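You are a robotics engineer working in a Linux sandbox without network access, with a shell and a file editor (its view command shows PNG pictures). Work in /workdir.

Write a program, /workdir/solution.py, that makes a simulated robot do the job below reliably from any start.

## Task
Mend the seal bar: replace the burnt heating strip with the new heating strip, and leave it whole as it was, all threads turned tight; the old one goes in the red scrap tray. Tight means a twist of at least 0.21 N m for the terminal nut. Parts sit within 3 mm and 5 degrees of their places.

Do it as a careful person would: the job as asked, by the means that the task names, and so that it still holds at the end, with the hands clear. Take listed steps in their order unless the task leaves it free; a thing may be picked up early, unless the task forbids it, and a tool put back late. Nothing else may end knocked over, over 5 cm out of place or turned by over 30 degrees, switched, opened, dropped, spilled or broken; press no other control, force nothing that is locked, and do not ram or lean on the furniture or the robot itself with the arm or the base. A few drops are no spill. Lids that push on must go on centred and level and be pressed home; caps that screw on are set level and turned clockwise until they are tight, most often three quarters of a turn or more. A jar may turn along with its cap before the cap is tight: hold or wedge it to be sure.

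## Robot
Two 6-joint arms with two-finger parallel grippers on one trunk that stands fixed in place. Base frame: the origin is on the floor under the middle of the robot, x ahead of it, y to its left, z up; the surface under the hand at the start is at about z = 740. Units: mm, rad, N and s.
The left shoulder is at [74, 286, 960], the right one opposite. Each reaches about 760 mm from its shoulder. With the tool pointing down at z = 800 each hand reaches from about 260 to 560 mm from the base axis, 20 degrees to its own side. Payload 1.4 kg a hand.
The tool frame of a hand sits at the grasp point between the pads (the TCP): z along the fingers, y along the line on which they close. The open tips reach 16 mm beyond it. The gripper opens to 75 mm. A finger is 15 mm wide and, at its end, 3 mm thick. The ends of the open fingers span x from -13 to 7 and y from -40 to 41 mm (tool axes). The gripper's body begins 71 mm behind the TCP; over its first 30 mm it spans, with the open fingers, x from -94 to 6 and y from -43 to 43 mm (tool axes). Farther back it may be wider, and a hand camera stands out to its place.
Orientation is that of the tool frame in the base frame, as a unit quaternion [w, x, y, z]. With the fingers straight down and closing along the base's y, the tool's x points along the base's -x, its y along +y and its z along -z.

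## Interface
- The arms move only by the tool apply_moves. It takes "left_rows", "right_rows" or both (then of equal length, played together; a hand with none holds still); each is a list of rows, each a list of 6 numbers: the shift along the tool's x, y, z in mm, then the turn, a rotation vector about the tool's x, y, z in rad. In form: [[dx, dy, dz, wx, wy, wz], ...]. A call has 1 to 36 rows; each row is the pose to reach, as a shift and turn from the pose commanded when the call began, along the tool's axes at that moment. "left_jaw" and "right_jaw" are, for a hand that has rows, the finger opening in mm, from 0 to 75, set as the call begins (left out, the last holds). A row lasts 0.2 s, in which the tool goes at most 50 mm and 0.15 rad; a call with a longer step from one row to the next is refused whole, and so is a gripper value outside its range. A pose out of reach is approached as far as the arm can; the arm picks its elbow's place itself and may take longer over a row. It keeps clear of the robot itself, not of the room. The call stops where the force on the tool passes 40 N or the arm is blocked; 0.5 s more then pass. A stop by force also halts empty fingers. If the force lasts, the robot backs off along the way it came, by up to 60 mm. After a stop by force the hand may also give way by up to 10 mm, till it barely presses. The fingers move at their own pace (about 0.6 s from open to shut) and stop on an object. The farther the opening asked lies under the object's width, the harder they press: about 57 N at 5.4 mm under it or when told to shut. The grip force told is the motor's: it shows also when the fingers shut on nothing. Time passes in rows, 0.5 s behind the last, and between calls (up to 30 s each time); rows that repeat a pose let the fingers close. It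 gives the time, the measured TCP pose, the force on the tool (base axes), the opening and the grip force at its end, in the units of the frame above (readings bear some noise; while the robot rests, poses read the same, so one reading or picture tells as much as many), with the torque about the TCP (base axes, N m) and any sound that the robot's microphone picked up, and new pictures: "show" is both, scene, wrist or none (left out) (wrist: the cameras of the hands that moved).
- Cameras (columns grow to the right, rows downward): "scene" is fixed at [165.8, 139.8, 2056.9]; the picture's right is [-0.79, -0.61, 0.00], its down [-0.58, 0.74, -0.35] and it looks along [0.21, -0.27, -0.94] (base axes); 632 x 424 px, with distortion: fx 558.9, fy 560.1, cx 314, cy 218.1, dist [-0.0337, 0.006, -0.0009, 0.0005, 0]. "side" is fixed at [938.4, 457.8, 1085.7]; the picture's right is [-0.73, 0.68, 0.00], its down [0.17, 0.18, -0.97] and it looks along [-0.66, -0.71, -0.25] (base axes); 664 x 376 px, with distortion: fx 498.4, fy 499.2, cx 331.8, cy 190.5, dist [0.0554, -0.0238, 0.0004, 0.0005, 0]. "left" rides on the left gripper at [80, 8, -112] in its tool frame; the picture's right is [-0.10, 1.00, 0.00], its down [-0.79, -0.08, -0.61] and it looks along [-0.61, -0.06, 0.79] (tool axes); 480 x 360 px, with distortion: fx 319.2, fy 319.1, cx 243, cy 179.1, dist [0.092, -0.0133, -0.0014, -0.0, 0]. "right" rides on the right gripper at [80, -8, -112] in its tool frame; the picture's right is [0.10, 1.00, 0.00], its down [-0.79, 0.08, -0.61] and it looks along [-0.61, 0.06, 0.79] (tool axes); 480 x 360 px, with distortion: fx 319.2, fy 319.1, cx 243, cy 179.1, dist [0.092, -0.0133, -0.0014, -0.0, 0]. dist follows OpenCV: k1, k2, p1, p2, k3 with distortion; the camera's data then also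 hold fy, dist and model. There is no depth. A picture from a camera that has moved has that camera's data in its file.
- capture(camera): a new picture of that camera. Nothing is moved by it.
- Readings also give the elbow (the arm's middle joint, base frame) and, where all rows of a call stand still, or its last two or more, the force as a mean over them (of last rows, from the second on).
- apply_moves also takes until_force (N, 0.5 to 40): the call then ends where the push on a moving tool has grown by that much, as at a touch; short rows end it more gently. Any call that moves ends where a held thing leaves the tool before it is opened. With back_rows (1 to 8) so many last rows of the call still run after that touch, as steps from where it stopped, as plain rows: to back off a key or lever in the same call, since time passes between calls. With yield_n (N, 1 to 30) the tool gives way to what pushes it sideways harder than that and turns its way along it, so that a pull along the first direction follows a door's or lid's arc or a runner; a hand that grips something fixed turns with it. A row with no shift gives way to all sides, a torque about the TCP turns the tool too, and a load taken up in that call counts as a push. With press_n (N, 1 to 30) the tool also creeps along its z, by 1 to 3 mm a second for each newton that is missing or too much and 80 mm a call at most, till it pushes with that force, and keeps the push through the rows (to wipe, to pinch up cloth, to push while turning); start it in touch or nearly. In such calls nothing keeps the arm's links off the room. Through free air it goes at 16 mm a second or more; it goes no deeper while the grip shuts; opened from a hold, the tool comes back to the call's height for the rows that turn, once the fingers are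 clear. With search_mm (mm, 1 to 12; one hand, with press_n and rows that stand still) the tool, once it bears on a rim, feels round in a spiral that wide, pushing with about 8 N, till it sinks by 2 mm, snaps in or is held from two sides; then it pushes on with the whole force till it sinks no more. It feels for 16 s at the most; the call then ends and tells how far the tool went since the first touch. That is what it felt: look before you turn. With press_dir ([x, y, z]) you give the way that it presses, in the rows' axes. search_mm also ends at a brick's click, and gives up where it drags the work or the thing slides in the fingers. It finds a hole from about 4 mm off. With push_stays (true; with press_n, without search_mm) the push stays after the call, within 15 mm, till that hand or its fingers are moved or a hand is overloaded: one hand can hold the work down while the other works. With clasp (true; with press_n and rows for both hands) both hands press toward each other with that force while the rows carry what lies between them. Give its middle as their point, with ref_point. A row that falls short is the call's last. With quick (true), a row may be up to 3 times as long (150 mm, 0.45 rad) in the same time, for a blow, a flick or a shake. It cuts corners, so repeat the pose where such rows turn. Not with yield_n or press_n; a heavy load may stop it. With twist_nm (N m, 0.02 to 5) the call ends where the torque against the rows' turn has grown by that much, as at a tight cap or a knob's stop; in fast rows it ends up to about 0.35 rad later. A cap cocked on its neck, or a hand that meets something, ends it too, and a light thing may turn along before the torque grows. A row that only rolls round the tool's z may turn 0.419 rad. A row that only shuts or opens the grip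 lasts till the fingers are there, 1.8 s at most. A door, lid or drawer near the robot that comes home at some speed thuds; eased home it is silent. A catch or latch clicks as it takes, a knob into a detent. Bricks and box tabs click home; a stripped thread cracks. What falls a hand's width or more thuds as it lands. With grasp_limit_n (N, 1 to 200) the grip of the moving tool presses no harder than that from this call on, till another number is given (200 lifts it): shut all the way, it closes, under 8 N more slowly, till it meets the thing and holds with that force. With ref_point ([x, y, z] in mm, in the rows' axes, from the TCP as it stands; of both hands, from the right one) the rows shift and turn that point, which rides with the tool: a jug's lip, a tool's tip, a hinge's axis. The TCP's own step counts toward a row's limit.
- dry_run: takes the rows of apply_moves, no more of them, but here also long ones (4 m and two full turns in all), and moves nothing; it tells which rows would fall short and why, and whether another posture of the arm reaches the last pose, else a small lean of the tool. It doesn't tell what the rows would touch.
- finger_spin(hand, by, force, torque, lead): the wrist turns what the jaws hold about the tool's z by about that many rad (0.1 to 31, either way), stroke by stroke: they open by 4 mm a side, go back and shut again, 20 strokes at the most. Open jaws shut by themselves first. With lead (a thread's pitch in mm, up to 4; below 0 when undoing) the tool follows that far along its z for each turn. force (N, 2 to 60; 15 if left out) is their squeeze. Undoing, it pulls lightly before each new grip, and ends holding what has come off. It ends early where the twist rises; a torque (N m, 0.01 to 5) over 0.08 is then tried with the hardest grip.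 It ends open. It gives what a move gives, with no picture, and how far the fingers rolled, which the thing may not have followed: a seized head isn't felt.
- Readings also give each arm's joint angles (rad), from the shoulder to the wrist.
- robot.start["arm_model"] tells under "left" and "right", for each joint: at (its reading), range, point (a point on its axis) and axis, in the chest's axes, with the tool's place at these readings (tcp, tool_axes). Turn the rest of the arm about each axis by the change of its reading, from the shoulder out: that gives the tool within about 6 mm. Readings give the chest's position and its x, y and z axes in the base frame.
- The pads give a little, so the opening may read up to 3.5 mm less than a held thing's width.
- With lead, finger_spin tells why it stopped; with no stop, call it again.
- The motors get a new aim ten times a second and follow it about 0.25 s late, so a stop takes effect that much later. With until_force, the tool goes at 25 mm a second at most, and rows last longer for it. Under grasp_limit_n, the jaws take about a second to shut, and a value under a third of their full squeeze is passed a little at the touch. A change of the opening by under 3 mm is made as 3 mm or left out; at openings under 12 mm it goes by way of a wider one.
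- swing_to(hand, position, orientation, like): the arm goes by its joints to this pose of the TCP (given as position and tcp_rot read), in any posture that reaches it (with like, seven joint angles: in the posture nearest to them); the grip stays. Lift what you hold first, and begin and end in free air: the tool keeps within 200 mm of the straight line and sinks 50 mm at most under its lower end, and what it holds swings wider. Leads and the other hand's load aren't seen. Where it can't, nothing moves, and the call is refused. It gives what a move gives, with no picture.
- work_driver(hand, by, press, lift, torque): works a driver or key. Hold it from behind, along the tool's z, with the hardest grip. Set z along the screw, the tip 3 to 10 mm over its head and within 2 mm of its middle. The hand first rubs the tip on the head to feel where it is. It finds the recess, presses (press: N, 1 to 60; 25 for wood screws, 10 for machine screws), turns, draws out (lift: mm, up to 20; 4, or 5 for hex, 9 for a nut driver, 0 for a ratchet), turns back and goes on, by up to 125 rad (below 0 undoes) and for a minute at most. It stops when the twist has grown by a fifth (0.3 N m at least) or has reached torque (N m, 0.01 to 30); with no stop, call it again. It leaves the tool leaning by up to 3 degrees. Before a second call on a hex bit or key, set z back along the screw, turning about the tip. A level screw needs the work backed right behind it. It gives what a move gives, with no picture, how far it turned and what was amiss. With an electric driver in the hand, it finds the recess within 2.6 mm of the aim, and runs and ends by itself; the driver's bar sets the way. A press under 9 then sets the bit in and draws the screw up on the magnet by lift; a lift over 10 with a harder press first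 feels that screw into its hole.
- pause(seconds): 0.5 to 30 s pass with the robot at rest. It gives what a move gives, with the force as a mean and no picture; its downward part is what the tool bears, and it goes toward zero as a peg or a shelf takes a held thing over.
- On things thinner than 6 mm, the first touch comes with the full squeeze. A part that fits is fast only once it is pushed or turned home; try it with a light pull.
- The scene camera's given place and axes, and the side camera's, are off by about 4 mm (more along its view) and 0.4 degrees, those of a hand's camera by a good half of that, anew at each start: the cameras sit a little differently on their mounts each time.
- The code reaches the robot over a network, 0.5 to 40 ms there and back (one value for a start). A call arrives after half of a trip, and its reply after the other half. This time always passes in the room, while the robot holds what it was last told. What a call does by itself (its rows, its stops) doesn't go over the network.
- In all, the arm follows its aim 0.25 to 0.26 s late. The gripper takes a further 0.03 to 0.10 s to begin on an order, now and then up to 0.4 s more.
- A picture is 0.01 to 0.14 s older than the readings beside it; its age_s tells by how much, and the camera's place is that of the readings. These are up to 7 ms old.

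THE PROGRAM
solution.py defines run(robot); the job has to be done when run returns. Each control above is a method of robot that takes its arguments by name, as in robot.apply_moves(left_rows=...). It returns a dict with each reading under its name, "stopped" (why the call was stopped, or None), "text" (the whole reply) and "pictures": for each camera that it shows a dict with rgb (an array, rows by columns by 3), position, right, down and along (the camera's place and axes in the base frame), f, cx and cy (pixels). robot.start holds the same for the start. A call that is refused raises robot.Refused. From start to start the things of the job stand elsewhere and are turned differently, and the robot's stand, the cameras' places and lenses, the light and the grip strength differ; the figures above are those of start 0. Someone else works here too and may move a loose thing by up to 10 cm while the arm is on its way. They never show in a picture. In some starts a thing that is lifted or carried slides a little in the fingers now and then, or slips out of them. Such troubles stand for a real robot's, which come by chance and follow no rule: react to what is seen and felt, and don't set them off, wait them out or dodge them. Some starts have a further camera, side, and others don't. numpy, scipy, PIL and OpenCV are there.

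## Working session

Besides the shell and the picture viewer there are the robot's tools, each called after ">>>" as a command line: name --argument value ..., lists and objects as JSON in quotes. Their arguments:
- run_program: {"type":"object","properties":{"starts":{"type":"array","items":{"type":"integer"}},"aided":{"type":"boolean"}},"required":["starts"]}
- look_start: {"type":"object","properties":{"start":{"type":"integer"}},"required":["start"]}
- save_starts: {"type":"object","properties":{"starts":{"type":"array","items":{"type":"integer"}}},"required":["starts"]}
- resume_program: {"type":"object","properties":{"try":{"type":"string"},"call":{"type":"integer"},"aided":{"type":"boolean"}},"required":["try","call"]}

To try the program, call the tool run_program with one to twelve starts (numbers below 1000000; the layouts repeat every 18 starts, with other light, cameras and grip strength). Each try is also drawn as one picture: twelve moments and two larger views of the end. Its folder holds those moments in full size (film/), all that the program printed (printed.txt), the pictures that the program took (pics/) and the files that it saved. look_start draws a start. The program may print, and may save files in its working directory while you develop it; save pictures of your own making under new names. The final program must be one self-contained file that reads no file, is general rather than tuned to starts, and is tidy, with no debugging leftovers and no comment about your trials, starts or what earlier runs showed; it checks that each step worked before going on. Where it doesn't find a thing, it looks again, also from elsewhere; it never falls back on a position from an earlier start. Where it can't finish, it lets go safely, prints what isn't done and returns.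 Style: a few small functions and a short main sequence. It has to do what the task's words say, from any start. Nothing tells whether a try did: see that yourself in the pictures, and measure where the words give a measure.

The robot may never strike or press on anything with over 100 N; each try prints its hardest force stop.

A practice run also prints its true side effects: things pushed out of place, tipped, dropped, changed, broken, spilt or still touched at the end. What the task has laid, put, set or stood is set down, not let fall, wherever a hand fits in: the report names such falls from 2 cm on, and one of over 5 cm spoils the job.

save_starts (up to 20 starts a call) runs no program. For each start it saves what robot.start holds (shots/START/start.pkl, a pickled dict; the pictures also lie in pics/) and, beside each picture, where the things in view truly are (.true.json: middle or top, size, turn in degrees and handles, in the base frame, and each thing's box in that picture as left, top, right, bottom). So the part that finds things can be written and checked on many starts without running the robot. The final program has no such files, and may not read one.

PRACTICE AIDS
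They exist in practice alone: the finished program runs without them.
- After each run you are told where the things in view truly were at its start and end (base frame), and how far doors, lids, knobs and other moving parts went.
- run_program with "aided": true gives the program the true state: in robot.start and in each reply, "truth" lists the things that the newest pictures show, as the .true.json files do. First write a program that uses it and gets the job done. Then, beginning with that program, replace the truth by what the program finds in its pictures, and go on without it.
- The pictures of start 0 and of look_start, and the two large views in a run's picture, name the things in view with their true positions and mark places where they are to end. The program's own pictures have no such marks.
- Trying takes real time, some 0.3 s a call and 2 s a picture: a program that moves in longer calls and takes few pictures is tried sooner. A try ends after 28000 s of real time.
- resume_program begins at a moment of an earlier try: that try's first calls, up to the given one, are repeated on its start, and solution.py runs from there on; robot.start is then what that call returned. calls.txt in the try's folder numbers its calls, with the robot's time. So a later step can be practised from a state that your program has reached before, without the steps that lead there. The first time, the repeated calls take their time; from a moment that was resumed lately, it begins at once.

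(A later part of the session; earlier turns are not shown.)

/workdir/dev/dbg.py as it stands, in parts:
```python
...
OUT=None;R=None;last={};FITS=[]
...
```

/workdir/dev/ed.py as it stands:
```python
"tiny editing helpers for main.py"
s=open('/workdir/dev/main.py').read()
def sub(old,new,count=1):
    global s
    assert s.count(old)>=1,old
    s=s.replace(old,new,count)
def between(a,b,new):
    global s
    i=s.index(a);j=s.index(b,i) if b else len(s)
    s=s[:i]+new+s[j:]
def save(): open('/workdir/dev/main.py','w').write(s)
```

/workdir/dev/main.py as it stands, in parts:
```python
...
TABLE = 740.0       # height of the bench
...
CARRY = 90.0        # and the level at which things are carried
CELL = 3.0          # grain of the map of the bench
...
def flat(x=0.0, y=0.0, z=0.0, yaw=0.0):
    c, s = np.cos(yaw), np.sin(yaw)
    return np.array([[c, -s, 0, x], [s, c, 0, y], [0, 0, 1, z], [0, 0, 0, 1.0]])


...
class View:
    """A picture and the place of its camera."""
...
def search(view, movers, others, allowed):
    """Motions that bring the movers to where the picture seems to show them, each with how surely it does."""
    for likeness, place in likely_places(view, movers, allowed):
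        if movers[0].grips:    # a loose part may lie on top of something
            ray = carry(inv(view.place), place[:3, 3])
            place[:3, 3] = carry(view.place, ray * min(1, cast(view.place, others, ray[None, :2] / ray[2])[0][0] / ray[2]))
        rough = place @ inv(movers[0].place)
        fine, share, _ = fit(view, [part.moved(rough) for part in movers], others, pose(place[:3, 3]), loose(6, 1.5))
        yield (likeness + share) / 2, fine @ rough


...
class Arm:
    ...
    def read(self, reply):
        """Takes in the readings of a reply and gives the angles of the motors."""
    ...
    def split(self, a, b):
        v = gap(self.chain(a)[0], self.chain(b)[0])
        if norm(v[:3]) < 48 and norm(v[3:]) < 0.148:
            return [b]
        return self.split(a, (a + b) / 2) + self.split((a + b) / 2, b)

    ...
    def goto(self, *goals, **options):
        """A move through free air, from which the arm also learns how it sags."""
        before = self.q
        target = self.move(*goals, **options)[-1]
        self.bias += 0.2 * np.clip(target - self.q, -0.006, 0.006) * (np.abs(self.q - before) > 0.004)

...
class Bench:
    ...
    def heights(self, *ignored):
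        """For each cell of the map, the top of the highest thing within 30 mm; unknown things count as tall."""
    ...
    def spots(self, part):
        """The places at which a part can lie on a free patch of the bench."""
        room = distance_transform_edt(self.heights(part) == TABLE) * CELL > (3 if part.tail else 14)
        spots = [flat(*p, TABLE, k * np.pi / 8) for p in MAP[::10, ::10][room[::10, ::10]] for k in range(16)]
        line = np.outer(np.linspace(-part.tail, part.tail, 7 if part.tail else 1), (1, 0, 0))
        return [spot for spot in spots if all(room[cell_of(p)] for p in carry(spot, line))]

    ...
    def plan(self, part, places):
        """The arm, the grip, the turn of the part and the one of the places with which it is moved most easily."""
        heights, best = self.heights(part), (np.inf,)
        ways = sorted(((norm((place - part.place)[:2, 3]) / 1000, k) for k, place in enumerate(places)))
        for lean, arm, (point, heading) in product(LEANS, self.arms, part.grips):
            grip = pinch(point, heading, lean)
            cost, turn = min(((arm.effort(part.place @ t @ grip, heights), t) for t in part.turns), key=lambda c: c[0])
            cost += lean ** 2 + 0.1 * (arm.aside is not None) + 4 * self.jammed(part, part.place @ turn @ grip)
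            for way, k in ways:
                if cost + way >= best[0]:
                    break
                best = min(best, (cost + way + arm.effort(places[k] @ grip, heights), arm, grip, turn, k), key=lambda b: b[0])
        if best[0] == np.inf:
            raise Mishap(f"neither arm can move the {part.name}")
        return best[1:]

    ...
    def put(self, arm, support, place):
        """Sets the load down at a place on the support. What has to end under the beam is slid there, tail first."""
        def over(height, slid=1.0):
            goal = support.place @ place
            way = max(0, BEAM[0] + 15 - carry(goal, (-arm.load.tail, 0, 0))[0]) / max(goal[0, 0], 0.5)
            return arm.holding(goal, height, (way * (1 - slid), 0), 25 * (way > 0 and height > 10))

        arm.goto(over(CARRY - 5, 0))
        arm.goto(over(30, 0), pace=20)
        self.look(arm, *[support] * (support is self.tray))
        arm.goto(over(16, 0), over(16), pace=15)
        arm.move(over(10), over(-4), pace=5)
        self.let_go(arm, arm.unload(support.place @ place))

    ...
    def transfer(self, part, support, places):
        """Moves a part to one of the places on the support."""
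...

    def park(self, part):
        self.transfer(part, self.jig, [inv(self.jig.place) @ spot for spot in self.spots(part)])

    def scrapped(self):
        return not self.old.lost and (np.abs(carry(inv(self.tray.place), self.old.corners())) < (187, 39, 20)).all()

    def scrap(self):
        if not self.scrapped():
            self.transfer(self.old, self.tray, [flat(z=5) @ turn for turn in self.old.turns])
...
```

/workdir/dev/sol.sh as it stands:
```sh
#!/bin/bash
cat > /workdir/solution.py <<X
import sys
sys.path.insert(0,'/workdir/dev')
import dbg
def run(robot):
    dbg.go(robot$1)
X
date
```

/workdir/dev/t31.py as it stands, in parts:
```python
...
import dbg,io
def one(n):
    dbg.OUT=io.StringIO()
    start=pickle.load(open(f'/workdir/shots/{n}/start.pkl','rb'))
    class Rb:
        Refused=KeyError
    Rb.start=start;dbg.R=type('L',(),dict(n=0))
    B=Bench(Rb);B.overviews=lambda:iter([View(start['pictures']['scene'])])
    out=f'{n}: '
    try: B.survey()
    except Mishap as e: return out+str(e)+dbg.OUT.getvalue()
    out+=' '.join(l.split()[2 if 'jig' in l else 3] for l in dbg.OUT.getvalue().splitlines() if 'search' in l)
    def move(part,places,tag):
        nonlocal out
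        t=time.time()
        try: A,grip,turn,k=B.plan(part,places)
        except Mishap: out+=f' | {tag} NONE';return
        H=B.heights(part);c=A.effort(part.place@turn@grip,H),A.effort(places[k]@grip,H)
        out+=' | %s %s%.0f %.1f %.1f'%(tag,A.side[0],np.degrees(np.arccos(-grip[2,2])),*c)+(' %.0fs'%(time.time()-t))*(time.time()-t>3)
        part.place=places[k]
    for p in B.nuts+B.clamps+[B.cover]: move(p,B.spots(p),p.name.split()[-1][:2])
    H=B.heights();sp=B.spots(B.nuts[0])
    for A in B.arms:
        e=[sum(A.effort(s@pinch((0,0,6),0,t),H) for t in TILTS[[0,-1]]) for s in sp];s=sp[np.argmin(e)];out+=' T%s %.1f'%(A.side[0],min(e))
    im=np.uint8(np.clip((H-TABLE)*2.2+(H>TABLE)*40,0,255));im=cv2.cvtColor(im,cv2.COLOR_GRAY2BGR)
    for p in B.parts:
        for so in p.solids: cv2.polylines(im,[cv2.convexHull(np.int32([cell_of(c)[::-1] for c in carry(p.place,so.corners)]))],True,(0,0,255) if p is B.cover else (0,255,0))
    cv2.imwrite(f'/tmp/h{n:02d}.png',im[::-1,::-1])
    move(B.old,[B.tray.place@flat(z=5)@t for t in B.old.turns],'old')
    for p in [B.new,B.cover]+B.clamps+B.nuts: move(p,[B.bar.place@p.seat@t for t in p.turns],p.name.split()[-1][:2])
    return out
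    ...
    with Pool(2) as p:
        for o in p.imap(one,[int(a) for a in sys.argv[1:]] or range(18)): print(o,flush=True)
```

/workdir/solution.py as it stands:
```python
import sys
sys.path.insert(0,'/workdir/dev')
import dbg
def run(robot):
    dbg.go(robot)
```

```bash
cd /workdir/dev; python3 - <<'X'
from ed import *
sub("if movers[0].grips:    # a loose part may lie on top of something","if movers[0].lost:    # it may lie on top of something")
save()
X
./sol.sh ",until=1"
```

```text
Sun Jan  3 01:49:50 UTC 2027
```

>>> run_program --starts '[2,4,7,8,9,11,13,14,16,17]'

```text
start 2: the program ran to its end; ended at 7 s after 3 calls; force stops 0; side effects: none; picture: runs/032_start2/film.png
truly, at the start (base frame, mm): new heating strip middle [434.0, -194.0, 756.0], turned -136.0 degrees; non-stick cover middle [368.0, -135.0, 775.0], turned -135.0 degrees; end clamp middle [475.0, -29.0, 787.0], turned -135.0 degrees; end clamp middle [262.0, -242.0, 787.0], turned 45.0 degrees; terminal nut middle [480.0, -23.0, 802.0], turned -135.0 degrees; terminal nut middle [257.0, -247.0, 802.0], turned -135.0 degrees; scrap top [300.0, -38.0, 744.0], turned -140.0 degrees; seal bar middle [368.0, -135.0, 775.0], turned -135.0 degrees; red scrap tray middle [300.0, -38.0, 752.0], turned -140.0 degrees; strip rest middle [452.0, -212.0, 747.0], turned -136.0 degrees; leaflet middle [638.0, -306.0, 873.0], turned -145.0 degrees
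truly, at the end (base frame, mm): new heating strip middle [434.0, -194.0, 756.0], turned -136.0 degrees; non-stick cover middle [368.0, -135.0, 775.0], turned -135.0 degrees; end clamp middle [475.0, -29.0, 787.0], turned -135.0 degrees; end clamp middle [262.0, -242.0, 787.0], turned 45.0 degrees; terminal nut middle [480.0, -23.0, 802.0], turned -135.0 degrees; terminal nut middle [257.0, -247.0, 802.0], turned -135.0 degrees; scrap top [300.0, -38.0, 744.0], turned -140.0 degrees; figure eight type block middle [57.0, -479.0, 761.0], turned -135.0 degrees; figure seven type block middle [104.0, -525.0, 761.0], turned -135.0 degrees; figure two type block middle [22.0, -514.0, 761.0], turned -135.0 degrees; figure four type block middle [68.0, -561.0, 761.0], turned -135.0 degrees; type tray middle [16.0, -473.0, 746.0], turned -135.0 degrees; frame nut middle [-155.0, -460.0, 748.0], turned 45.0 degrees; type holder middle [-169.0, -658.0, 761.0], turned -135.0 degrees; clamp frame middle [-67.0, -761.0, 750.0], turned -135.0 degrees; red scrap tray middle [300.0, -38.0, 752.0], turned -140.0 degrees

start 4: the program ran to its end; ended at 6 s after 3 calls; force stops 0; side effects: none; picture: runs/032_start4/film.png
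truly, at the start (base frame, mm): new heating strip middle [443.0, -176.0, 756.0], turned -134.0 degrees; non-stick cover middle [368.0, -135.0, 775.0], turned -135.0 degrees; end clamp middle [475.0, -29.0, 787.0], turned -135.0 degrees; end clamp middle [262.0, -242.0, 787.0], turned 45.0 degrees; terminal nut middle [480.0, -23.0, 802.0], turned -135.0 degrees; terminal nut middle [257.0, -247.0, 802.0], turned -135.0 degrees; scrap top [215.0, -108.0, 744.0], turned -142.0 degrees; seal bar middle [368.0, -135.0, 775.0], turned -135.0 degrees; red scrap tray middle [215.0, -108.0, 752.0], turned -142.0 degrees; strip rest middle [461.0, -194.0, 747.0], turned -134.0 degrees; leaflet middle [606.0, -345.0, 873.0], turned -132.0 degrees; figure seven type block middle [104.0, -525.0, 761.0], turned -135.0 degrees; type tray middle [16.0, -473.0, 746.0], turned -135.0 degrees; figure two type block middle [22.0, -514.0, 761.0], turned -135.0 degrees; figure four type block middle [68.0, -561.0, 761.0], turned -135.0 degrees
truly, at the end (base frame, mm): new heating strip middle [443.0, -176.0, 756.0], turned -134.0 degrees; non-stick cover middle [368.0, -135.0, 775.0], turned -135.0 degrees; end clamp middle [475.0, -29.0, 787.0], turned -135.0 degrees; end clamp middle [262.0, -242.0, 787.0], turned 45.0 degrees; terminal nut middle [480.0, -23.0, 802.0], turned -135.0 degrees; terminal nut middle [257.0, -247.0, 802.0], turned -135.0 degrees; scrap top [215.0, -108.0, 744.0], turned -142.0 degrees; figure eight type block middle [57.0, -479.0, 761.0], turned -135.0 degrees; figure seven type block middle [104.0, -525.0, 761.0], turned -135.0 degrees; figure two type block middle [22.0, -514.0, 761.0], turned -135.0 degrees; figure four type block middle [68.0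, -561.0, 761.0], turned -135.0 degrees; slash type block middle [-25.0, -467.0, 761.0], turned -135.0 degrees; type tray middle [16.0, -473.0, 746.0], turned -135.0 degrees; frame nut middle [-155.0, -460.0, 748.0], turned 45.0 degrees; type holder middle [-169.0, -658.0, 761.0], turned -135.0 degrees; clamp frame middle [-67.0, -761.0, 750.0], turned -135.0 degrees

start 7: the program ran to its end; ended at 7 s after 3 calls; force stops 0; side effects: none; picture: runs/032_start7/film.png
truly, at the start (base frame, mm): new heating strip middle [416.0, -196.0, 756.0], turned -134.0 degrees; non-stick cover middle [368.0, -135.0, 775.0], turned -135.0 degrees; end clamp middle [475.0, -29.0, 787.0], turned -135.0 degrees; end clamp middle [262.0, -241.0, 787.0], turned 45.0 degrees; terminal nut middle [480.0, -23.0, 802.0], turned -135.0 degrees; terminal nut middle [257.0, -247.0, 802.0], turned -135.0 degrees; burnt heating strip middle [368.0, -135.0, 778.0], turned -135.0 degrees; scrap top [362.0, 19.0, 744.0], turned -142.0 degrees; seal bar middle [368.0, -135.0, 775.0], turned -135.0 degrees; strip rest middle [434.0, -214.0, 747.0], turned -134.0 degrees; red scrap tray middle [362.0, 19.0, 752.0], turned -142.0 degrees; leaflet middle [622.0, -306.0, 873.0], turned -130.0 degrees; figure seven type block middle [104.0, -525.0, 761.0], turned -135.0 degrees
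truly, at the end (base frame, mm): new heating strip middle [416.0, -196.0, 756.0], turned -134.0 degrees; non-stick cover middle [368.0, -135.0, 775.0], turned -135.0 degrees; end clamp middle [475.0, -29.0, 787.0], turned -135.0 degrees; end clamp middle [262.0, -241.0, 787.0], turned 45.0 degrees; terminal nut middle [480.0, -23.0, 802.0], turned -135.0 degrees; terminal nut middle [257.0, -247.0, 802.0], turned -135.0 degrees; burnt heating strip middle [368.0, -135.0, 778.0], turned -135.0 degrees; scrap top [362.0, 19.0, 744.0], turned -142.0 degrees; figure eight type block middle [57.0, -479.0, 761.0], turned -135.0 degrees; figure seven type block middle [104.0, -525.0, 761.0], turned -135.0 degrees; figure two type block middle [22.0, -514.0, 761.0], turned -135.0 degrees; figure four type block middle [69.0, -561.0, 761.0], turned -135.0 degrees; slash type block middle [-25.0, -467.0, 761.0], turned -135.0 degrees; type tray middle [16.0, -473.0, 746.0], turned -135.0 degrees; type holder middle [-169.0, -658.0, 761.0], turned -135.0 degrees; red scrap tray middle [362.0, 19.0, 752.0], turned -142.0 degrees

start 8: the program ran to its end; ended at 7 s after 3 calls; force stops 0; side effects: none; picture: runs/032_start8/film.png
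truly, at the start (base frame, mm): new heating strip middle [470.0, -163.0, 756.0], turned -134.0 degrees; non-stick cover middle [439.0, -64.0, 775.0], turned -135.0 degrees; end clamp middle [546.0, 42.0, 787.0], turned -135.0 degrees; end clamp middle [333.0, -171.0, 787.0], turned 45.0 degrees; terminal nut middle [551.0, 47.0, 802.0], turned -135.0 degrees; terminal nut middle [327.0, -176.0, 802.0], turned -135.0 degrees; scrap top [409.0, 74.0, 744.0], turned -138.0 degrees; red scrap tray middle [409.0, 74.0, 752.0], turned -138.0 degrees; seal bar middle [439.0, -64.0, 775.0], turned -135.0 degrees; strip rest middle [488.0, -181.0, 747.0], turned -134.0 degrees; figure eight type block middle [128.0, -408.0, 761.0], turned -135.0 degrees; figure seven type block middle [175.0, -455.0, 761.0], turned -135.0 degrees; type tray middle [87.0, -402.0, 746.0], turned -135.0 degrees; leaflet middle [662.0, -247.0, 873.0], turned -134.0 degrees; figure four type block middle [139.0, -490.0, 761.0], turned -135.0 degrees
truly, at the end (base frame, mm): new heating strip middle [470.0, -163.0, 756.0], turned -134.0 degrees; non-stick cover middle [439.0, -64.0, 775.0], turned -135.0 degrees; end clamp middle [546.0, 42.0, 787.0], turned -135.0 degrees; end clamp middle [333.0, -171.0, 787.0], turned 45.0 degrees; terminal nut middle [551.0, 47.0, 802.0], turned -135.0 degrees; terminal nut middle [327.0, -176.0, 802.0], turned -135.0 degrees; scrap top [409.0, 74.0, 744.0], turned -138.0 degrees; figure four type block middle [139.0, -490.0, 761.0], turned -135.0 degrees; figure eight type block middle [128.0, -408.0, 761.0], turned -135.0 degrees; figure seven type block middle [175.0, -455.0, 761.0], turned -135.0 degrees; type tray middle [87.0, -402.0, 746.0],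 turned -135.0 degrees; type holder middle [-98.0, -588.0, 761.0], turned -135.0 degrees; clamp frame middle [4.0, -690.0, 750.0], turned -135.0 degrees; red scrap tray middle [409.0, 74.0, 752.0], turned -138.0 degrees; leaflet middle [145.0, -831.0, 873.0], turned -135.0 degrees

start 9: the program ran to its end; ended at 7 s after 3 calls; force stops 0; side effects: none; picture: runs/032_start9/film.png
truly, at the start (base frame, mm): new heating strip middle [503.0, -250.0, 756.0], turned -136.0 degrees; non-stick cover middle [368.0, -206.0, 775.0], turned -135.0 degrees; end clamp middle [475.0, -99.0, 787.0], turned -135.0 degrees; end clamp middle [262.0, -312.0, 787.0], turned 45.0 degrees; terminal nut middle [480.0, -94.0, 802.0], turned -135.0 degrees; terminal nut middle [257.0, -318.0, 802.0], turned -135.0 degrees; scrap top [343.0, -47.0, 744.0], turned -142.0 degrees; seal bar middle [368.0, -206.0, 775.0], turned -135.0 degrees; red scrap tray middle [343.0, -47.0, 752.0], turned -142.0 degrees; strip rest middle [520.0, -267.0, 747.0], turned -136.0 degrees; leaflet middle [673.0, -358.0, 873.0], turned -136.0 degrees; figure eight type block middle [57.0, -549.0, 761.0], turned -135.0 degrees; figure seven type block middle [104.0, -596.0, 761.0], turned -135.0 degrees
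truly, at the end (base frame, mm): new heating strip middle [503.0, -250.0, 756.0], turned -136.0 degrees; non-stick cover middle [368.0, -206.0, 775.0], turned -135.0 degrees; end clamp middle [475.0, -99.0, 787.0], turned -135.0 degrees; end clamp middle [262.0, -312.0, 787.0], turned 45.0 degrees; terminal nut middle [480.0, -94.0, 802.0], turned -135.0 degrees; terminal nut middle [257.0, -318.0, 802.0], turned -135.0 degrees; scrap top [343.0, -47.0, 744.0], turned -142.0 degrees; figure eight type block middle [57.0, -549.0, 761.0], turned -135.0 degrees; figure six type block middle [10.0, -503.0, 761.0], turned -135.0 degrees; figure seven type block middle [104.0, -596.0, 761.0], turned -135.0 degrees; figure two type block middle [22.0, -585.0, 761.0], turned -135.0 degrees; slash type block middle [-25.0, -538.0, 761.0], turned -135.0 degrees; type tray middle [16.0, -544.0, 746.0], turned -135.0 degrees; figure four type block middle [68.0, -631.0, 761.0], turned -135.0 degrees; slash type block middle [-72.0, -491.0, 761.0], turned -135.0 degrees; frame nut middle [-155.0, -531.0, 748.0], turned 45.0 degrees

start 11: the program ran to its end; ended at 8 s after 3 calls; force stops 0; side effects: none; picture: runs/032_start11/film.png
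truly, at the start (base frame, mm): new heating strip middle [492.0, -128.0, 756.0], turned -137.0 degrees; non-stick cover middle [439.0, -64.0, 775.0], turned -135.0 degrees; end clamp middle [546.0, 42.0, 787.0], turned -135.0 degrees; end clamp middle [333.0, -171.0, 787.0], turned 45.0 degrees; terminal nut middle [551.0, 47.0, 802.0], turned -135.0 degrees; terminal nut middle [327.0, -176.0, 802.0], turned -135.0 degrees; scrap top [276.0, -32.0, 744.0], turned -132.0 degrees; red scrap tray middle [276.0, -32.0, 752.0], turned -132.0 degrees; seal bar middle [439.0, -64.0, 775.0], turned -135.0 degrees; strip rest middle [509.0, -146.0, 747.0], turned -137.0 degrees; leaflet middle [626.0, -280.0, 873.0], turned -133.0 degrees; figure eight type block middle [128.0, -408.0, 761.0], turned -135.0 degrees; figure seven type block middle [175.0, -455.0, 761.0], turned -135.0 degrees; type tray middle [87.0, -402.0, 746.0], turned -135.0 degrees
truly, at the end (base frame, mm): new heating strip middle [492.0, -128.0, 756.0], turned -137.0 degrees; non-stick cover middle [439.0, -64.0, 775.0], turned -135.0 degrees; end clamp middle [546.0, 42.0, 787.0], turned -135.0 degrees; end clamp middle [333.0, -171.0, 787.0], turned 45.0 degrees; terminal nut middle [551.0, 47.0, 802.0], turned -135.0 degrees; terminal nut middle [327.0, -176.0, 802.0], turned -135.0 degrees; scrap top [276.0, -32.0, 744.0], turned -132.0 degrees; figure four type block middle [139.0, -490.0, 761.0], turned -135.0 degrees; figure eight type block middle [128.0, -408.0, 761.0], turned -135.0 degrees; figure seven type block middle [175.0, -455.0, 761.0], turned -135.0 degrees; type tray middle [87.0, -402.0, 746.0], turned -135.0 degrees; type holder middle [-98.0, -588.0, 761.0], turned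 -135.0 degrees; clamp frame middle [4.0, -690.0, 750.0], turned -135.0 degrees; leaflet middle [145.0, -831.0, 873.0], turned -135.0 degrees; red scrap tray middle [276.0, -32.0, 752.0], turned -132.0 degrees

start 13: the program ran to its end; ended at 7 s after 3 calls; force stops 0; side effects: none; picture: runs/032_start13/film.png
truly, at the start (base frame, mm): new heating strip middle [494.0, -194.0, 756.0], turned -137.0 degrees; non-stick cover middle [439.0, -135.0, 775.0], turned -135.0 degrees; end clamp middle [546.0, -29.0, 787.0], turned -135.0 degrees; end clamp middle [333.0, -242.0, 787.0], turned 45.0 degrees; terminal nut middle [551.0, -23.0, 802.0], turned -135.0 degrees; terminal nut middle [327.0, -247.0, 802.0], turned -135.0 degrees; burnt heating strip middle [439.0, -135.0, 778.0], turned -135.0 degrees; scrap top [316.0, -110.0, 744.0], turned -131.0 degrees; red scrap tray middle [316.0, -110.0, 752.0], turned -131.0 degrees; seal bar middle [439.0, -135.0, 775.0], turned -135.0 degrees; strip rest middle [511.0, -213.0, 747.0], turned -137.0 degrees; figure eight type block middle [128.0, -479.0, 761.0], turned -135.0 degrees; leaflet middle [601.0, -418.0, 873.0], turned -125.0 degrees; figure seven type block middle [175.0, -525.0, 761.0], turned -135.0 degrees; type tray middle [87.0, -473.0, 746.0], turned -135.0 degrees; slash type block middle [46.0, -467.0, 761.0], turned -135.0 degrees
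truly, at the end (base frame, mm): new heating strip middle [494.0, -194.0, 756.0], turned -137.0 degrees; non-stick cover middle [439.0, -135.0, 775.0], turned -135.0 degrees; end clamp middle [546.0, -29.0, 787.0], turned -135.0 degrees; end clamp middle [333.0, -242.0, 787.0], turned 45.0 degrees; terminal nut middle [551.0, -23.0, 802.0], turned -135.0 degrees; terminal nut middle [327.0, -247.0, 802.0], turned -135.0 degrees; burnt heating strip middle [439.0, -135.0, 778.0], turned -135.0 degrees; scrap top [316.0, -110.0, 744.0], turned -131.0 degrees; figure two type block middle [93.0, -514.0, 761.0], turned -135.0 degrees; figure eight type block middle [128.0, -479.0, 761.0], turned -135.0 degrees; slash type block middle [46.0, -467.0, 761.0], turned -135.0 degrees; type tray middle [87.0, -473.0, 746.0], turned -135.0 degrees; figure four type block middle [139.0, -561.0, 761.0], turned -135.0 degrees; figure seven type block middle [175.0, -525.0, 761.0], turned -135.0 degrees; frame nut middle [-84.0, -460.0, 748.0], turned 45.0 degrees; type holder middle [-98.0, -658.0, 761.0], turned -135.0 degrees

start 14: the program ran to its end; ended at 7 s after 3 calls; force stops 0; side effects: none; picture: runs/032_start14/film.png
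truly, at the start (base frame, mm): new heating strip middle [541.0, -97.0, 756.0], turned -142.0 degrees; non-stick cover middle [439.0, -64.0, 775.0], turned -135.0 degrees; end clamp middle [546.0, 42.0, 787.0], turned -135.0 degrees; end clamp middle [333.0, -171.0, 787.0], turned 45.0 degrees; terminal nut middle [551.0, 47.0, 802.0], turned -135.0 degrees; terminal nut middle [327.0, -176.0, 802.0], turned -135.0 degrees; scrap top [326.0, -19.0, 744.0], turned -140.0 degrees; red scrap tray middle [326.0, -19.0, 752.0], turned -140.0 degrees; seal bar middle [439.0, -64.0, 775.0], turned -135.0 degrees; strip rest middle [557.0, -117.0, 747.0], turned -142.0 degrees; figure six type block middle [81.0, -361.0, 761.0], turned -135.0 degrees; figure eight type block middle [128.0, -408.0, 761.0], turned -135.0 degrees; leaflet middle [640.0, -315.0, 873.0], turned -131.0 degrees; figure seven type block middle [175.0, -455.0, 761.0], turned -135.0 degrees; type tray middle [87.0, -402.0, 746.0], turned -135.0 degrees; figure four type block middle [139.0, -490.0, 761.0], turned -135.0 degrees
truly, at the end (base frame, mm): new heating strip middle [541.0, -97.0, 756.0], turned -142.0 degrees; non-stick cover middle [439.0, -64.0, 775.0], turned -135.0 degrees; end clamp middle [546.0, 42.0, 787.0], turned -135.0 degrees; end clamp middle [333.0, -171.0, 787.0], turned 45.0 degrees; terminal nut middle [551.0, 47.0, 802.0], turned -135.0 degrees; terminal nut middle [327.0, -176.0, 802.0], turned -135.0 degrees; scrap top [326.0, -19.0, 744.0], turned -140.0 degrees; figure two type block middle [93.0, -443.0, 761.0], turned -135.0 degrees; figure four type block middle [139.0, -490.0, 761.0], turned -135.0 degrees; figure eight type block middle [128.0, -408.0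, 761.0], turned -135.0 degrees; figure seven type block middle [175.0, -455.0, 761.0], turned -135.0 degrees; figure six type block middle [81.0, -361.0, 761.0], turned -135.0 degrees; type tray middle [87.0, -402.0, 746.0], turned -135.0 degrees; type holder middle [-98.0, -588.0, 761.0], turned -135.0 degrees; clamp frame middle [4.0, -690.0, 750.0], turned -135.0 degrees; leaflet middle [145.0, -831.0, 873.0], turned -135.0 degrees

start 16: the program ran to its end; ended at 7 s after 3 calls; force stops 0; side effects: none; picture: runs/032_start16/film.png
truly, at the start (base frame, mm): new heating strip middle [479.0, -227.0, 756.0], turned -141.0 degrees; non-stick cover middle [368.0, -206.0, 775.0], turned -135.0 degrees; end clamp middle [475.0, -99.0, 787.0], turned -135.0 degrees; end clamp middle [262.0, -312.0, 787.0], turned 45.0 degrees; terminal nut middle [480.0, -94.0, 802.0], turned -135.0 degrees; terminal nut middle [257.0, -318.0, 802.0], turned -135.0 degrees; scrap top [359.0, -60.0, 744.0], turned -137.0 degrees; seal bar middle [368.0, -206.0, 775.0], turned -135.0 degrees; red scrap tray middle [359.0, -60.0, 752.0], turned -137.0 degrees; strip rest middle [495.0, -247.0, 747.0], turned -141.0 degrees; leaflet middle [519.0, -480.0, 873.0], turned -136.0 degrees; figure six type block middle [10.0, -503.0, 761.0], turned -135.0 degrees; figure seven type block middle [104.0, -596.0, 761.0], turned -135.0 degrees
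truly, at the end (base frame, mm): new heating strip middle [479.0, -227.0, 756.0], turned -141.0 degrees; non-stick cover middle [368.0, -206.0, 775.0], turned -135.0 degrees; end clamp middle [475.0, -99.0, 787.0], turned -135.0 degrees; end clamp middle [262.0, -312.0, 787.0], turned 45.0 degrees; terminal nut middle [480.0, -94.0, 802.0], turned -135.0 degrees; terminal nut middle [257.0, -318.0, 802.0], turned -135.0 degrees; scrap top [359.0, -60.0, 744.0], turned -137.0 degrees; figure six type block middle [10.0, -503.0, 761.0], turned -135.0 degrees; figure eight type block middle [57.0, -549.0, 761.0], turned -135.0 degrees; dash type block middle [-36.0, -456.0, 761.0], turned -135.0 degrees; figure seven type block middle [104.0, -596.0, 761.0], turned -135.0 degrees; slash type block middle [-25.0, -538.0, 761.0], turned -135.0 degrees; figure two type block middle [22.0, -585.0, 761.0], turned -135.0 degrees; type tray middle [16.0, -544.0, 746.0], turned -135.0 degrees; slash type block middle [-72.0, -491.0, 761.0], turned -135.0 degrees; figure four type block middle [68.0, -631.0, 761.0], turned -135.0 degrees

start 17: the program ran to its end; ended at 6 s after 3 calls; force stops 0; side effects: none; picture: runs/032_start17/film.png
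truly, at the start (base frame, mm): new heating strip middle [405.0, -215.0, 756.0], turned -137.0 degrees; non-stick cover middle [368.0, -135.0, 775.0], turned -135.0 degrees; end clamp middle [475.0, -29.0, 787.0], turned -135.0 degrees; end clamp middle [262.0, -242.0, 787.0], turned 45.0 degrees; terminal nut middle [480.0, -23.0, 802.0], turned -135.0 degrees; terminal nut middle [257.0, -247.0, 802.0], turned -135.0 degrees; scrap top [309.0, -32.0, 744.0], turned -131.0 degrees; seal bar middle [368.0, -135.0, 775.0], turned -135.0 degrees; strip rest middle [422.0, -233.0, 747.0], turned -137.0 degrees; red scrap tray middle [309.0, -32.0, 752.0], turned -131.0 degrees; leaflet middle [639.0, -287.0, 873.0], turned -133.0 degrees; figure seven type block middle [104.0, -525.0, 761.0], turned -135.0 degrees; type tray middle [16.0, -473.0, 746.0], turned -135.0 degrees
truly, at the end (base frame, mm): new heating strip middle [405.0, -215.0, 756.0], turned -137.0 degrees; non-stick cover middle [368.0, -135.0, 775.0], turned -135.0 degrees; end clamp middle [475.0, -29.0, 787.0], turned -135.0 degrees; end clamp middle [262.0, -242.0, 787.0], turned 45.0 degrees; terminal nut middle [480.0, -23.0, 802.0], turned -135.0 degrees; terminal nut middle [257.0, -247.0, 802.0], turned -135.0 degrees; scrap top [309.0, -32.0, 744.0], turned -131.0 degrees; figure eight type block middle [57.0, -479.0, 761.0], turned -135.0 degrees; figure two type block middle [22.0, -514.0, 761.0], turned -135.0 degrees; figure seven type block middle [104.0, -525.0, 761.0], turned -135.0 degrees; figure four type block middle [68.0, -561.0, 761.0], turned -135.0 degrees; type tray middle [16.0, -473.0, 746.0], turned -135.0 degrees; frame nut middle [-155.0, -460.0, 748.0], turned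 45.0 degrees; type holder middle [-169.0, -658.0, 761.0], turned -135.0 degrees; clamp frame middle [-67.0, -761.0, 750.0], turned -135.0 degrees; red scrap tray middle [309.0, -32.0, 752.0], turned -131.0 degrees
```

```bash
cd /workdir/dev; cat > mkscenes.py <<'X'
import pickle,glob,os
out={}
for d in sorted(glob.glob('/workdir/runs/014_*')+glob.glob('/workdir/runs/03[12]_*')):
    log=pickle.load(open(d+'/log.pkl','rb'));n=int(d.split('start')[1])
    pics=[l['r']['pictures']['scene'] for l in log[1:6] if 'scene' in (l['r'].get('pictures') or {})]
    if pics: out[n]=(log[0]['r'],pics[0])
pickle.dump(out,open('/tmp/scenes.pkl','wb'));print(sorted(out))
X
python3 mkscenes.py; python3 - <<'X'
s=open('/workdir/dev/t31.py').read()
s=s.replace("start=pickle.load(open(f'/workdir/shots/{n}/start.pkl','rb'))","start,pic=SC[n]")
s=s.replace("def one(n):","SC=pickle.load(open('/tmp/scenes.pkl','rb'))\ndef one(n):")
s=s.replace("View(start['pictures']['scene'])","View(pic)").replace("return out+str(e)+dbg.OUT.getvalue()","return out+str(e)")
s=s.replace("""out+=' '.join(l.split()[2 if 'jig' in l else 3] for l in dbg.OUT.getvalue().splitlines() if 'search' in l)""",
"""import re
    out+=' '.join(max(re.findall(r'(0\\.\\d\\d) \\[',l)) for l in dbg.OUT.getvalue().splitlines() if 'search' in l)
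    T={t['name']:np.array(t['centre'][:2]) for f in glob.glob(f'/workdir/shots/{n%18}/pics/*.true.json') for t in json.load(open(f))['things'] if 'centre' in t}
    e=[p.place[:2,3]-T.get(k,np.nan) for p,k in((B.jig,'non-stick cover'),(B.tray,'red scrap tray'),(B.new,'new heating strip'),(B.rest,'strip rest'))]
    out+=' err '+' '.join('%.0f'%norm(x-e[0]) for x in e[1:])""")
s=s.replace("out+=' | %s %s%.0f %.1f %.1f'%(tag,A.side[0],np.degrees(np.arccos(-grip[2,2])),*c)","out+=(' | %s %s%.0f %.1f %.1f'%(tag,A.side[0],np.degrees(np.arccos(-grip[2,2])),*c))*int(max(c)>0.8 or tag=='co')")
s=s.replace("f'/tmp/h{n:02d}.png'","f'/tmp/h{n%18:02d}.png'").replace("or range(18)","or sorted(SC,key=lambda n:n%18)")
open('/workdir/dev/t31.py','w').write(s)
X
time python3 t31.py; python3 - <<'X'
import cv2,numpy as np
ims=[cv2.putText(cv2.imread(f'/tmp/h{n:02d}.png'),str(n),(5,20),0,.7,(255,0,0),2) for n in range(18)]
cv2.imwrite('/workdir/view/a.png',np.vstack([np.hstack(ims[k:k+4]+[ims[0]*0]*max(0,k+4-18)) for k in range(0,18,4)]))
X
```

```text
[2, 4, 7, 8, 9, 11, 13, 14, 16, 17, 18, 19, 21, 23, 24, 28, 30, 33, 36, 37, 39, 41, 42, 46, 48, 51]
18: 0.81 0.82 0.79 0.87 err 2 0 1 | co r22 0.1 0.0 Tl inf Tr 3.3 | co r22 0.0 0.1
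36: 0.80 0.95 0.75 0.77 err 1 1 1 | co r22 0.1 0.4 Tl inf Tr 3.4 | co r22 0.4 0.1
19: 0.78 0.88 0.79 0.84 err 0 2 2 | co NONE Tl 11.7 Tr 3.2 | co r0 0.0 0.0
37: 0.85 0.89 0.79 0.82 err 1 1 2 | co r0 0.0 0.0 Tl 11.7 Tr 0.2 | co r0 0.0 0.0
2: 0.76 0.82 0.77 0.86 err 2 0 1 | co r0 0.0 0.0 Tl 3.9 Tr 0.4 | co r0 0.0 0.0
21: 0.82 0.83 0.79 0.87 err 1 1 2 | co r30 3.1 2.2 Tl 6.8 Tr 3.2 | co r30 2.2 3.1
39: 0.86 0.85 0.77 0.81 err 1 2 1 | co r22 0.1 0.2 Tl 7.1 Tr 4.8 | co r22 0.2 0.1
4: 0.80 0.70 0.77 0.88 err 0 1 2 | co r22 0.0 3.5 Tl 6.8 Tr 3.4 | co r22 3.5 0.0
23: 0.74 0.83 0.75 0.85 err 0 1 1 | co r0 0.1 0.0 Tl 0.9 Tr 3.2 | old l0 0.1 3.0 | co r0 0.0 0.1
41: 0.77 0.87 0.79 0.84 err 2 1 1 | co r0 0.1 0.0 Tl 3.3 Tr 3.8 | co r0 0.0 0.1
24: 0.84 0.87 0.77 0.85 err 1 0 nan | co r0 0.0 0.1 Tl inf Tr 0.7 | co r0 0.1 0.0
42: 0.85 0.89 0.81 0.86 err 0 1 nan | co r0 0.1 0.0 Tl inf Tr 0.9 | old r12 0.0 3.0 | co r0 0.0 0.1
7: 0.77 0.89 0.77 0.87 err 1 0 2 | co r0 0.0 0.0 Tl 9.3 Tr 0.4 | co r0 0.0 0.0
8: 0.77 0.91 0.75 0.87 err 1 1 2 | co r0 0.0 0.0 Tl inf Tr 0.3 | co r0 0.0 0.0
9: 0.82 0.91 0.77 0.87 err 1 2 2 | co r0 0.1 0.0 Tl 12.1 Tr 0.4 | co r0 0.0 0.1
28: 0.78 0.88 0.77 0.87 err 2 1 1 | co l0 0.2 0.0 Tl 3.3 Tr 3.1 | co l0 0.0 0.2
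46: 0.80 0.90 0.73 0.80 err 2 0 0 | co l0 0.2 0.0 Tl 6.3 Tr 3.1 | co l0 0.0 0.2
11: 0.79 0.84 0.78 0.87 err 1 1 1 | co r0 0.0 0.0 Tl 6.8 Tr 0.3 | old r12 0.1 3.0 | co r0 0.0 0.0
30: 0.85 0.90 0.78 0.82 err 2 2 1 | co r12 0.3 0.0 Tl 3.1 Tr 3.4 | co r12 0.0 0.3
48: 0.83 0.89 0.81 0.83 err 3 1 1 | co r0 0.3 0.0 Tl 6.2 Tr 3.4 | old r22 0.3 3.2 | co r0 0.0 0.3
13: 0.84 0.88 0.80 0.83 err 2 1 1 | co r0 0.0 0.1 Tl 12.1 Tr 3.5 | co r0 0.1 0.0
14: 0.84 0.87 0.79 0.81 err 1 1 2 | co r0 0.0 0.0 Tl 6.8 Tr 0.3 | co r0 0.0 0.0
33: 0.74 0.90 0.76 0.87 err 2 0 1 | co r0 0.1 0.0 Tl inf Tr 0.6 | co r0 0.0 0.1
51: 0.85 0.89 0.77 0.72 err 2 2 4 | co r0 0.1 0.0 Tl inf Tr 1.1 | co r0 0.0 0.1
16: 0.87 0.91 0.83 0.85 err 2 1 1 | co r0 0.1 0.2 Tl inf Tr 3.3 | co r0 0.2 0.1
17: 0.79 0.89 0.78 0.86 err 3 2 3 | co r0 0.0 0.0 Tl 6.9 Tr 0.4 | co r0 0.0 0.0
real	3m42.285s
user	7m17.058s
sys	0m1.834s
```

View /workdir/view/a.png

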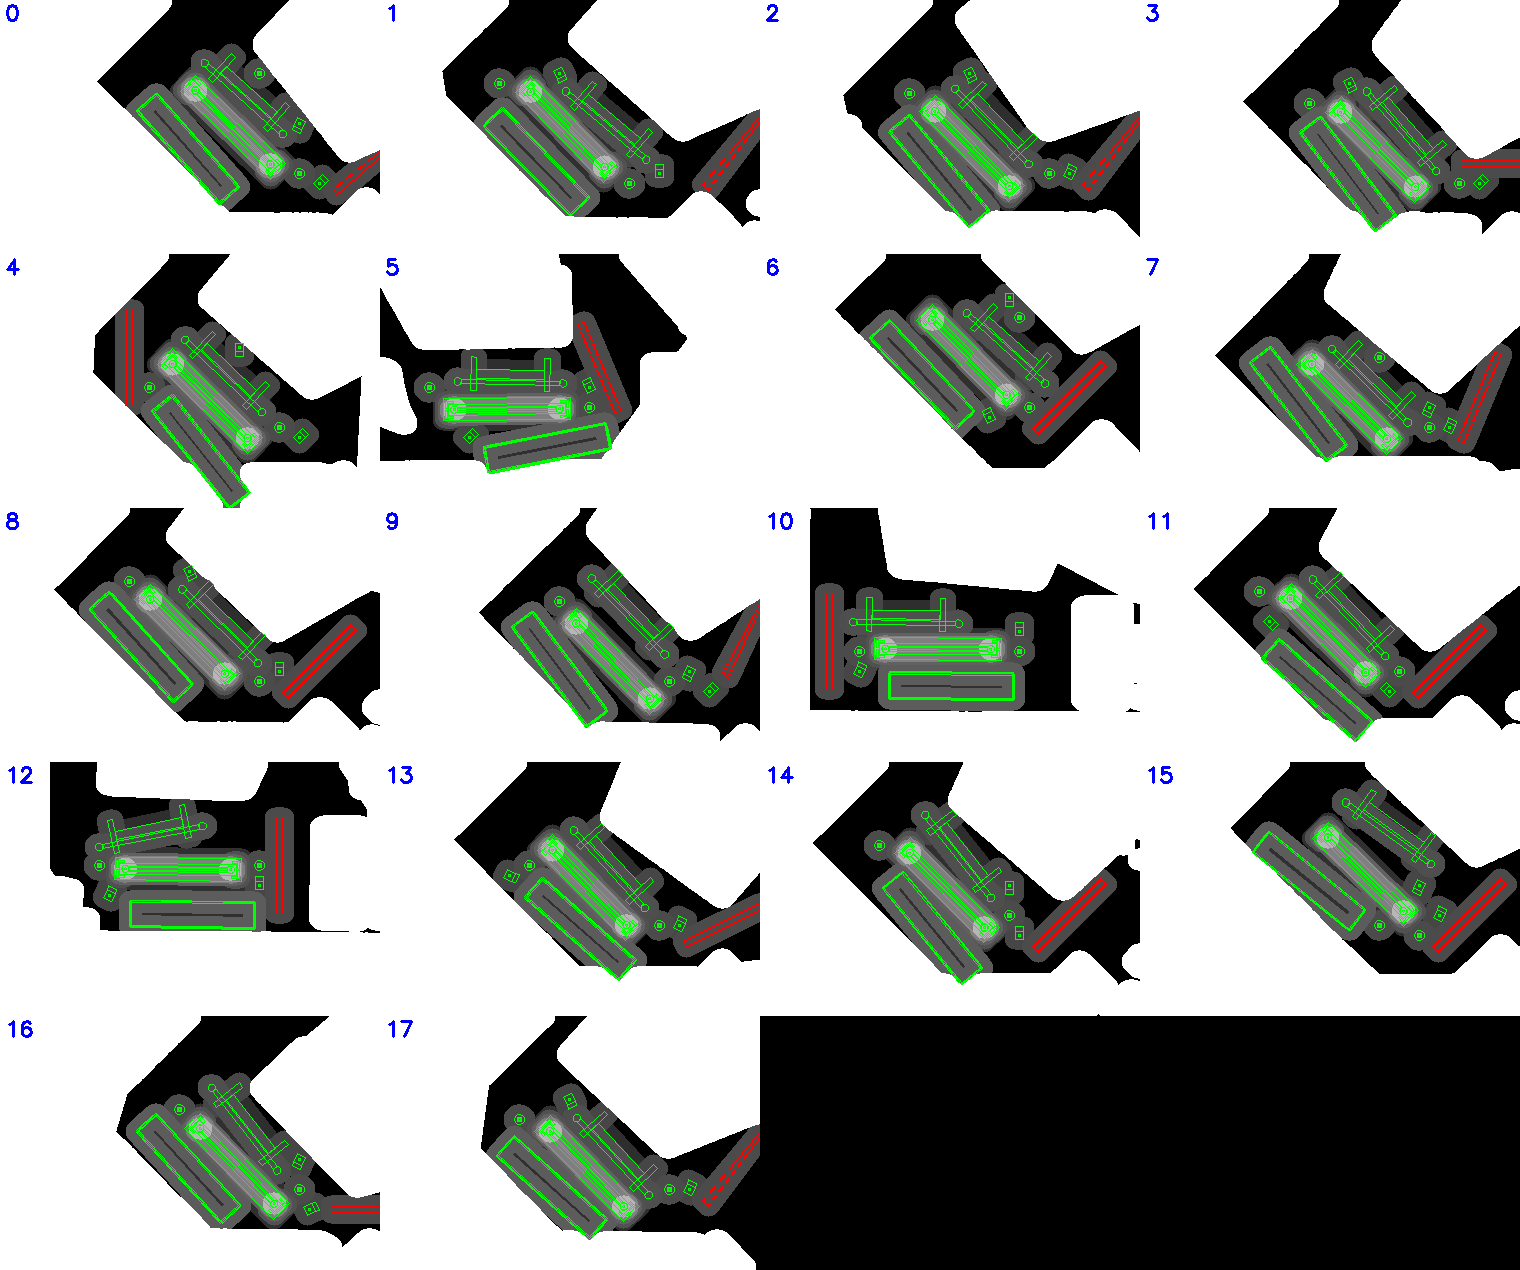

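```bash
cd /workdir/dev; python3 - <<'X'
from ed import *
sub('''        room = distance_transform_edt(self.heights(part) == TABLE) * CELL > (3 if part.tail else 14)
''','''        room = distance_transform_edt(np.pad(self.heights(part)[1:-1, 1:-1] == TABLE, 1)) * CELL > (3 if part.tail else 14)
''')
sub('''        ways = sorted(((norm((place - part.place)[:2, 3]) / 1000, k) for k, place in enumerate(places)))
''','''        ways = sorted(((norm((T - part.place)[:2, 3]) + 3 * part.tail * abs(T[:3, 0] @ part.place[:3, 1])) / 600, k)
                      for k, T in enumerate(places))
''')
sub('''    def park(self, part):
        self.transfer(part, self.jig, [inv(self.jig.place) @ spot for spot in self.spots(part)])
''','''    def park(self, part):
        """Lays a part on the bench. The cover may also go on the strip rest, on the side that the new strip leaves free."""
        spots = self.spots(part)
        if part is self.cover:
            side = -np.sign((inv(self.rest.place) @ self.new.place)[1, 3])
            spots += [self.rest.place @ flat(0, 25 * side, 14) @ turn for turn in part.turns]
        self.transfer(part, self.jig, [inv(self.jig.place) @ spot for spot in spots])
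''')
sub('''        arm.goto(over(CARRY - 5, 0))
''','''        arm.goto(over(TABLE + CARRY - max(TABLE, np.round(self.level(support.place @ place))), 0))
''') if 0 else None
save()
s=open('t31.py').read()
s=s.replace("    for p in B.nuts+B.clamps+[B.cover]: move(p,B.spots(p),p.name.split()[-1][:2])","""    B.transfer=lambda p,su,pl:move(p,[su.place@x for x in pl],p.name.split()[-1][:2])
    for p in B.nuts+B.clamps+[B.cover]: B.park(p)
    out+=' z%.0f'%B.cover.place[2,3]""")
s=s.replace("    for A in B.arms:\n        e=","    for A in []:\n        e=")
s=s.replace("    out+=' '.join(max(re","    ''.join(max(re").replace("    out+=' err '","    ' err '")
open('t31.py','w').write(s)
X
time python3 t31.py | tr '\n' ' '
```

```text
18:  | co r0 0.1 0.5 z740 | co r0 0.5 0.1 36:  | co r0 0.1 0.5 z740 | co r0 0.5 0.1 19:  | co r0 0.0 0.1 z754 | co r0 0.1 0.0 37:  | co r0 0.0 0.1 z754 | co r0 0.1 0.0 2:  | co r22 0.0 0.2 z740 | co r22 0.2 0.0 21:  | co r0 0.1 3.1 z754 | co r0 3.1 0.1 39:  | co r0 0.1 3.2 z754 | co r0 3.2 0.1 4:  | co r0 0.0 0.1 z754 | co r0 0.1 0.0 23:  | co r30 0.1 0.2 z754 | old l0 0.1 3.0 | co r30 0.2 0.1 41:  | co r22 0.1 0.3 z754 | co r22 0.3 0.1 24:  | co r0 0.0 0.2 z754 | co r0 0.2 0.0 42:  | co r0 0.1 0.2 z754 | old r12 0.0 3.0 | co r0 0.2 0.1 7:  | co r0 0.0 0.1 z754 | co r0 0.1 0.0 8:  | co r38 0.0 0.1 z754 | co r38 0.1 0.0 9:  | co r0 0.1 3.1 z754 | co r0 3.1 0.1 28:  | co l12 0.2 0.5 z754 | co l12 0.5 0.2 46:  | co l12 0.2 0.4 z754 | co l12 0.4 0.2 11:  | co r0 0.0 0.0 z740 | old r12 0.1 3.0 | co r0 0.0 0.0 30:  | co r12 0.3 0.2 z740 | co r12 0.2 0.3 48:  | co r0 0.3 0.0 z740 | old r22 0.3 3.2 | co r0 0.0 0.3 13:  | co r0 0.0 0.1 z754 | co r0 0.1 0.0 14:  | co r0 0.0 0.0 z754 | co r0 0.0 0.0 33:  | co r0 0.1 0.2 z740 | co r0 0.2 0.1 51:  | co r0 0.1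 0.2 z740 | co r0 0.2 0.1 16:  | co r12 0.1 0.1 z754 | co r12 0.1 0.1 17:  | co r0 0.0 0.1 z754 | co r0 0.1 0.0 
real	3m29.354s
user	6m52.642s
sys	0m1.573s
```

```bash
cd /workdir/dev; python3 - <<'X'
from ed import *
sub('''        ways = sorted(((norm((T - part.place)[:2, 3]) + 3 * part.tail * abs(T[:3, 0] @ part.place[:3, 1])) / 600, k)
                      for k, T in enumerate(places))
''','''        ways = sorted((norm((T - part.place)[:2, 3]) / 1000 + part.tail * abs(T[:3, 0] @ part.place[:3, 1]) / 35, k)
                      for k, T in enumerate(places))    # a long part had better not be swung round
''')
save()
X
python3 t31.py 18 36 2 11 30 48 33 51 21| tr '\n' ' '; ./sol.sh
```

```text
18:  | co r0 0.1 3.2 z754 | co r0 3.2 0.1 36:  | co r0 0.1 3.2 z754 | co r0 3.2 0.1 2:  | co r0 0.0 3.1 z754 | co r0 3.1 0.0 11:  | co r0 0.0 3.1 z754 | old r12 0.1 3.0 | co r0 3.1 0.0 30:  | co r38 0.4 0.8 z740 | co r38 0.8 0.4 48:  | co r38 0.4 0.8 z740 | old r22 0.3 3.2 | co r38 0.8 0.4 33:  | co r0 0.1 0.4 z740 | co r0 0.4 0.1 51:  | co r0 0.1 0.4 z740 | co r0 0.4 0.1 21:  | co r0 0.1 3.1 z754 | co r0 3.1 0.1 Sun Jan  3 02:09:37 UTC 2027
```

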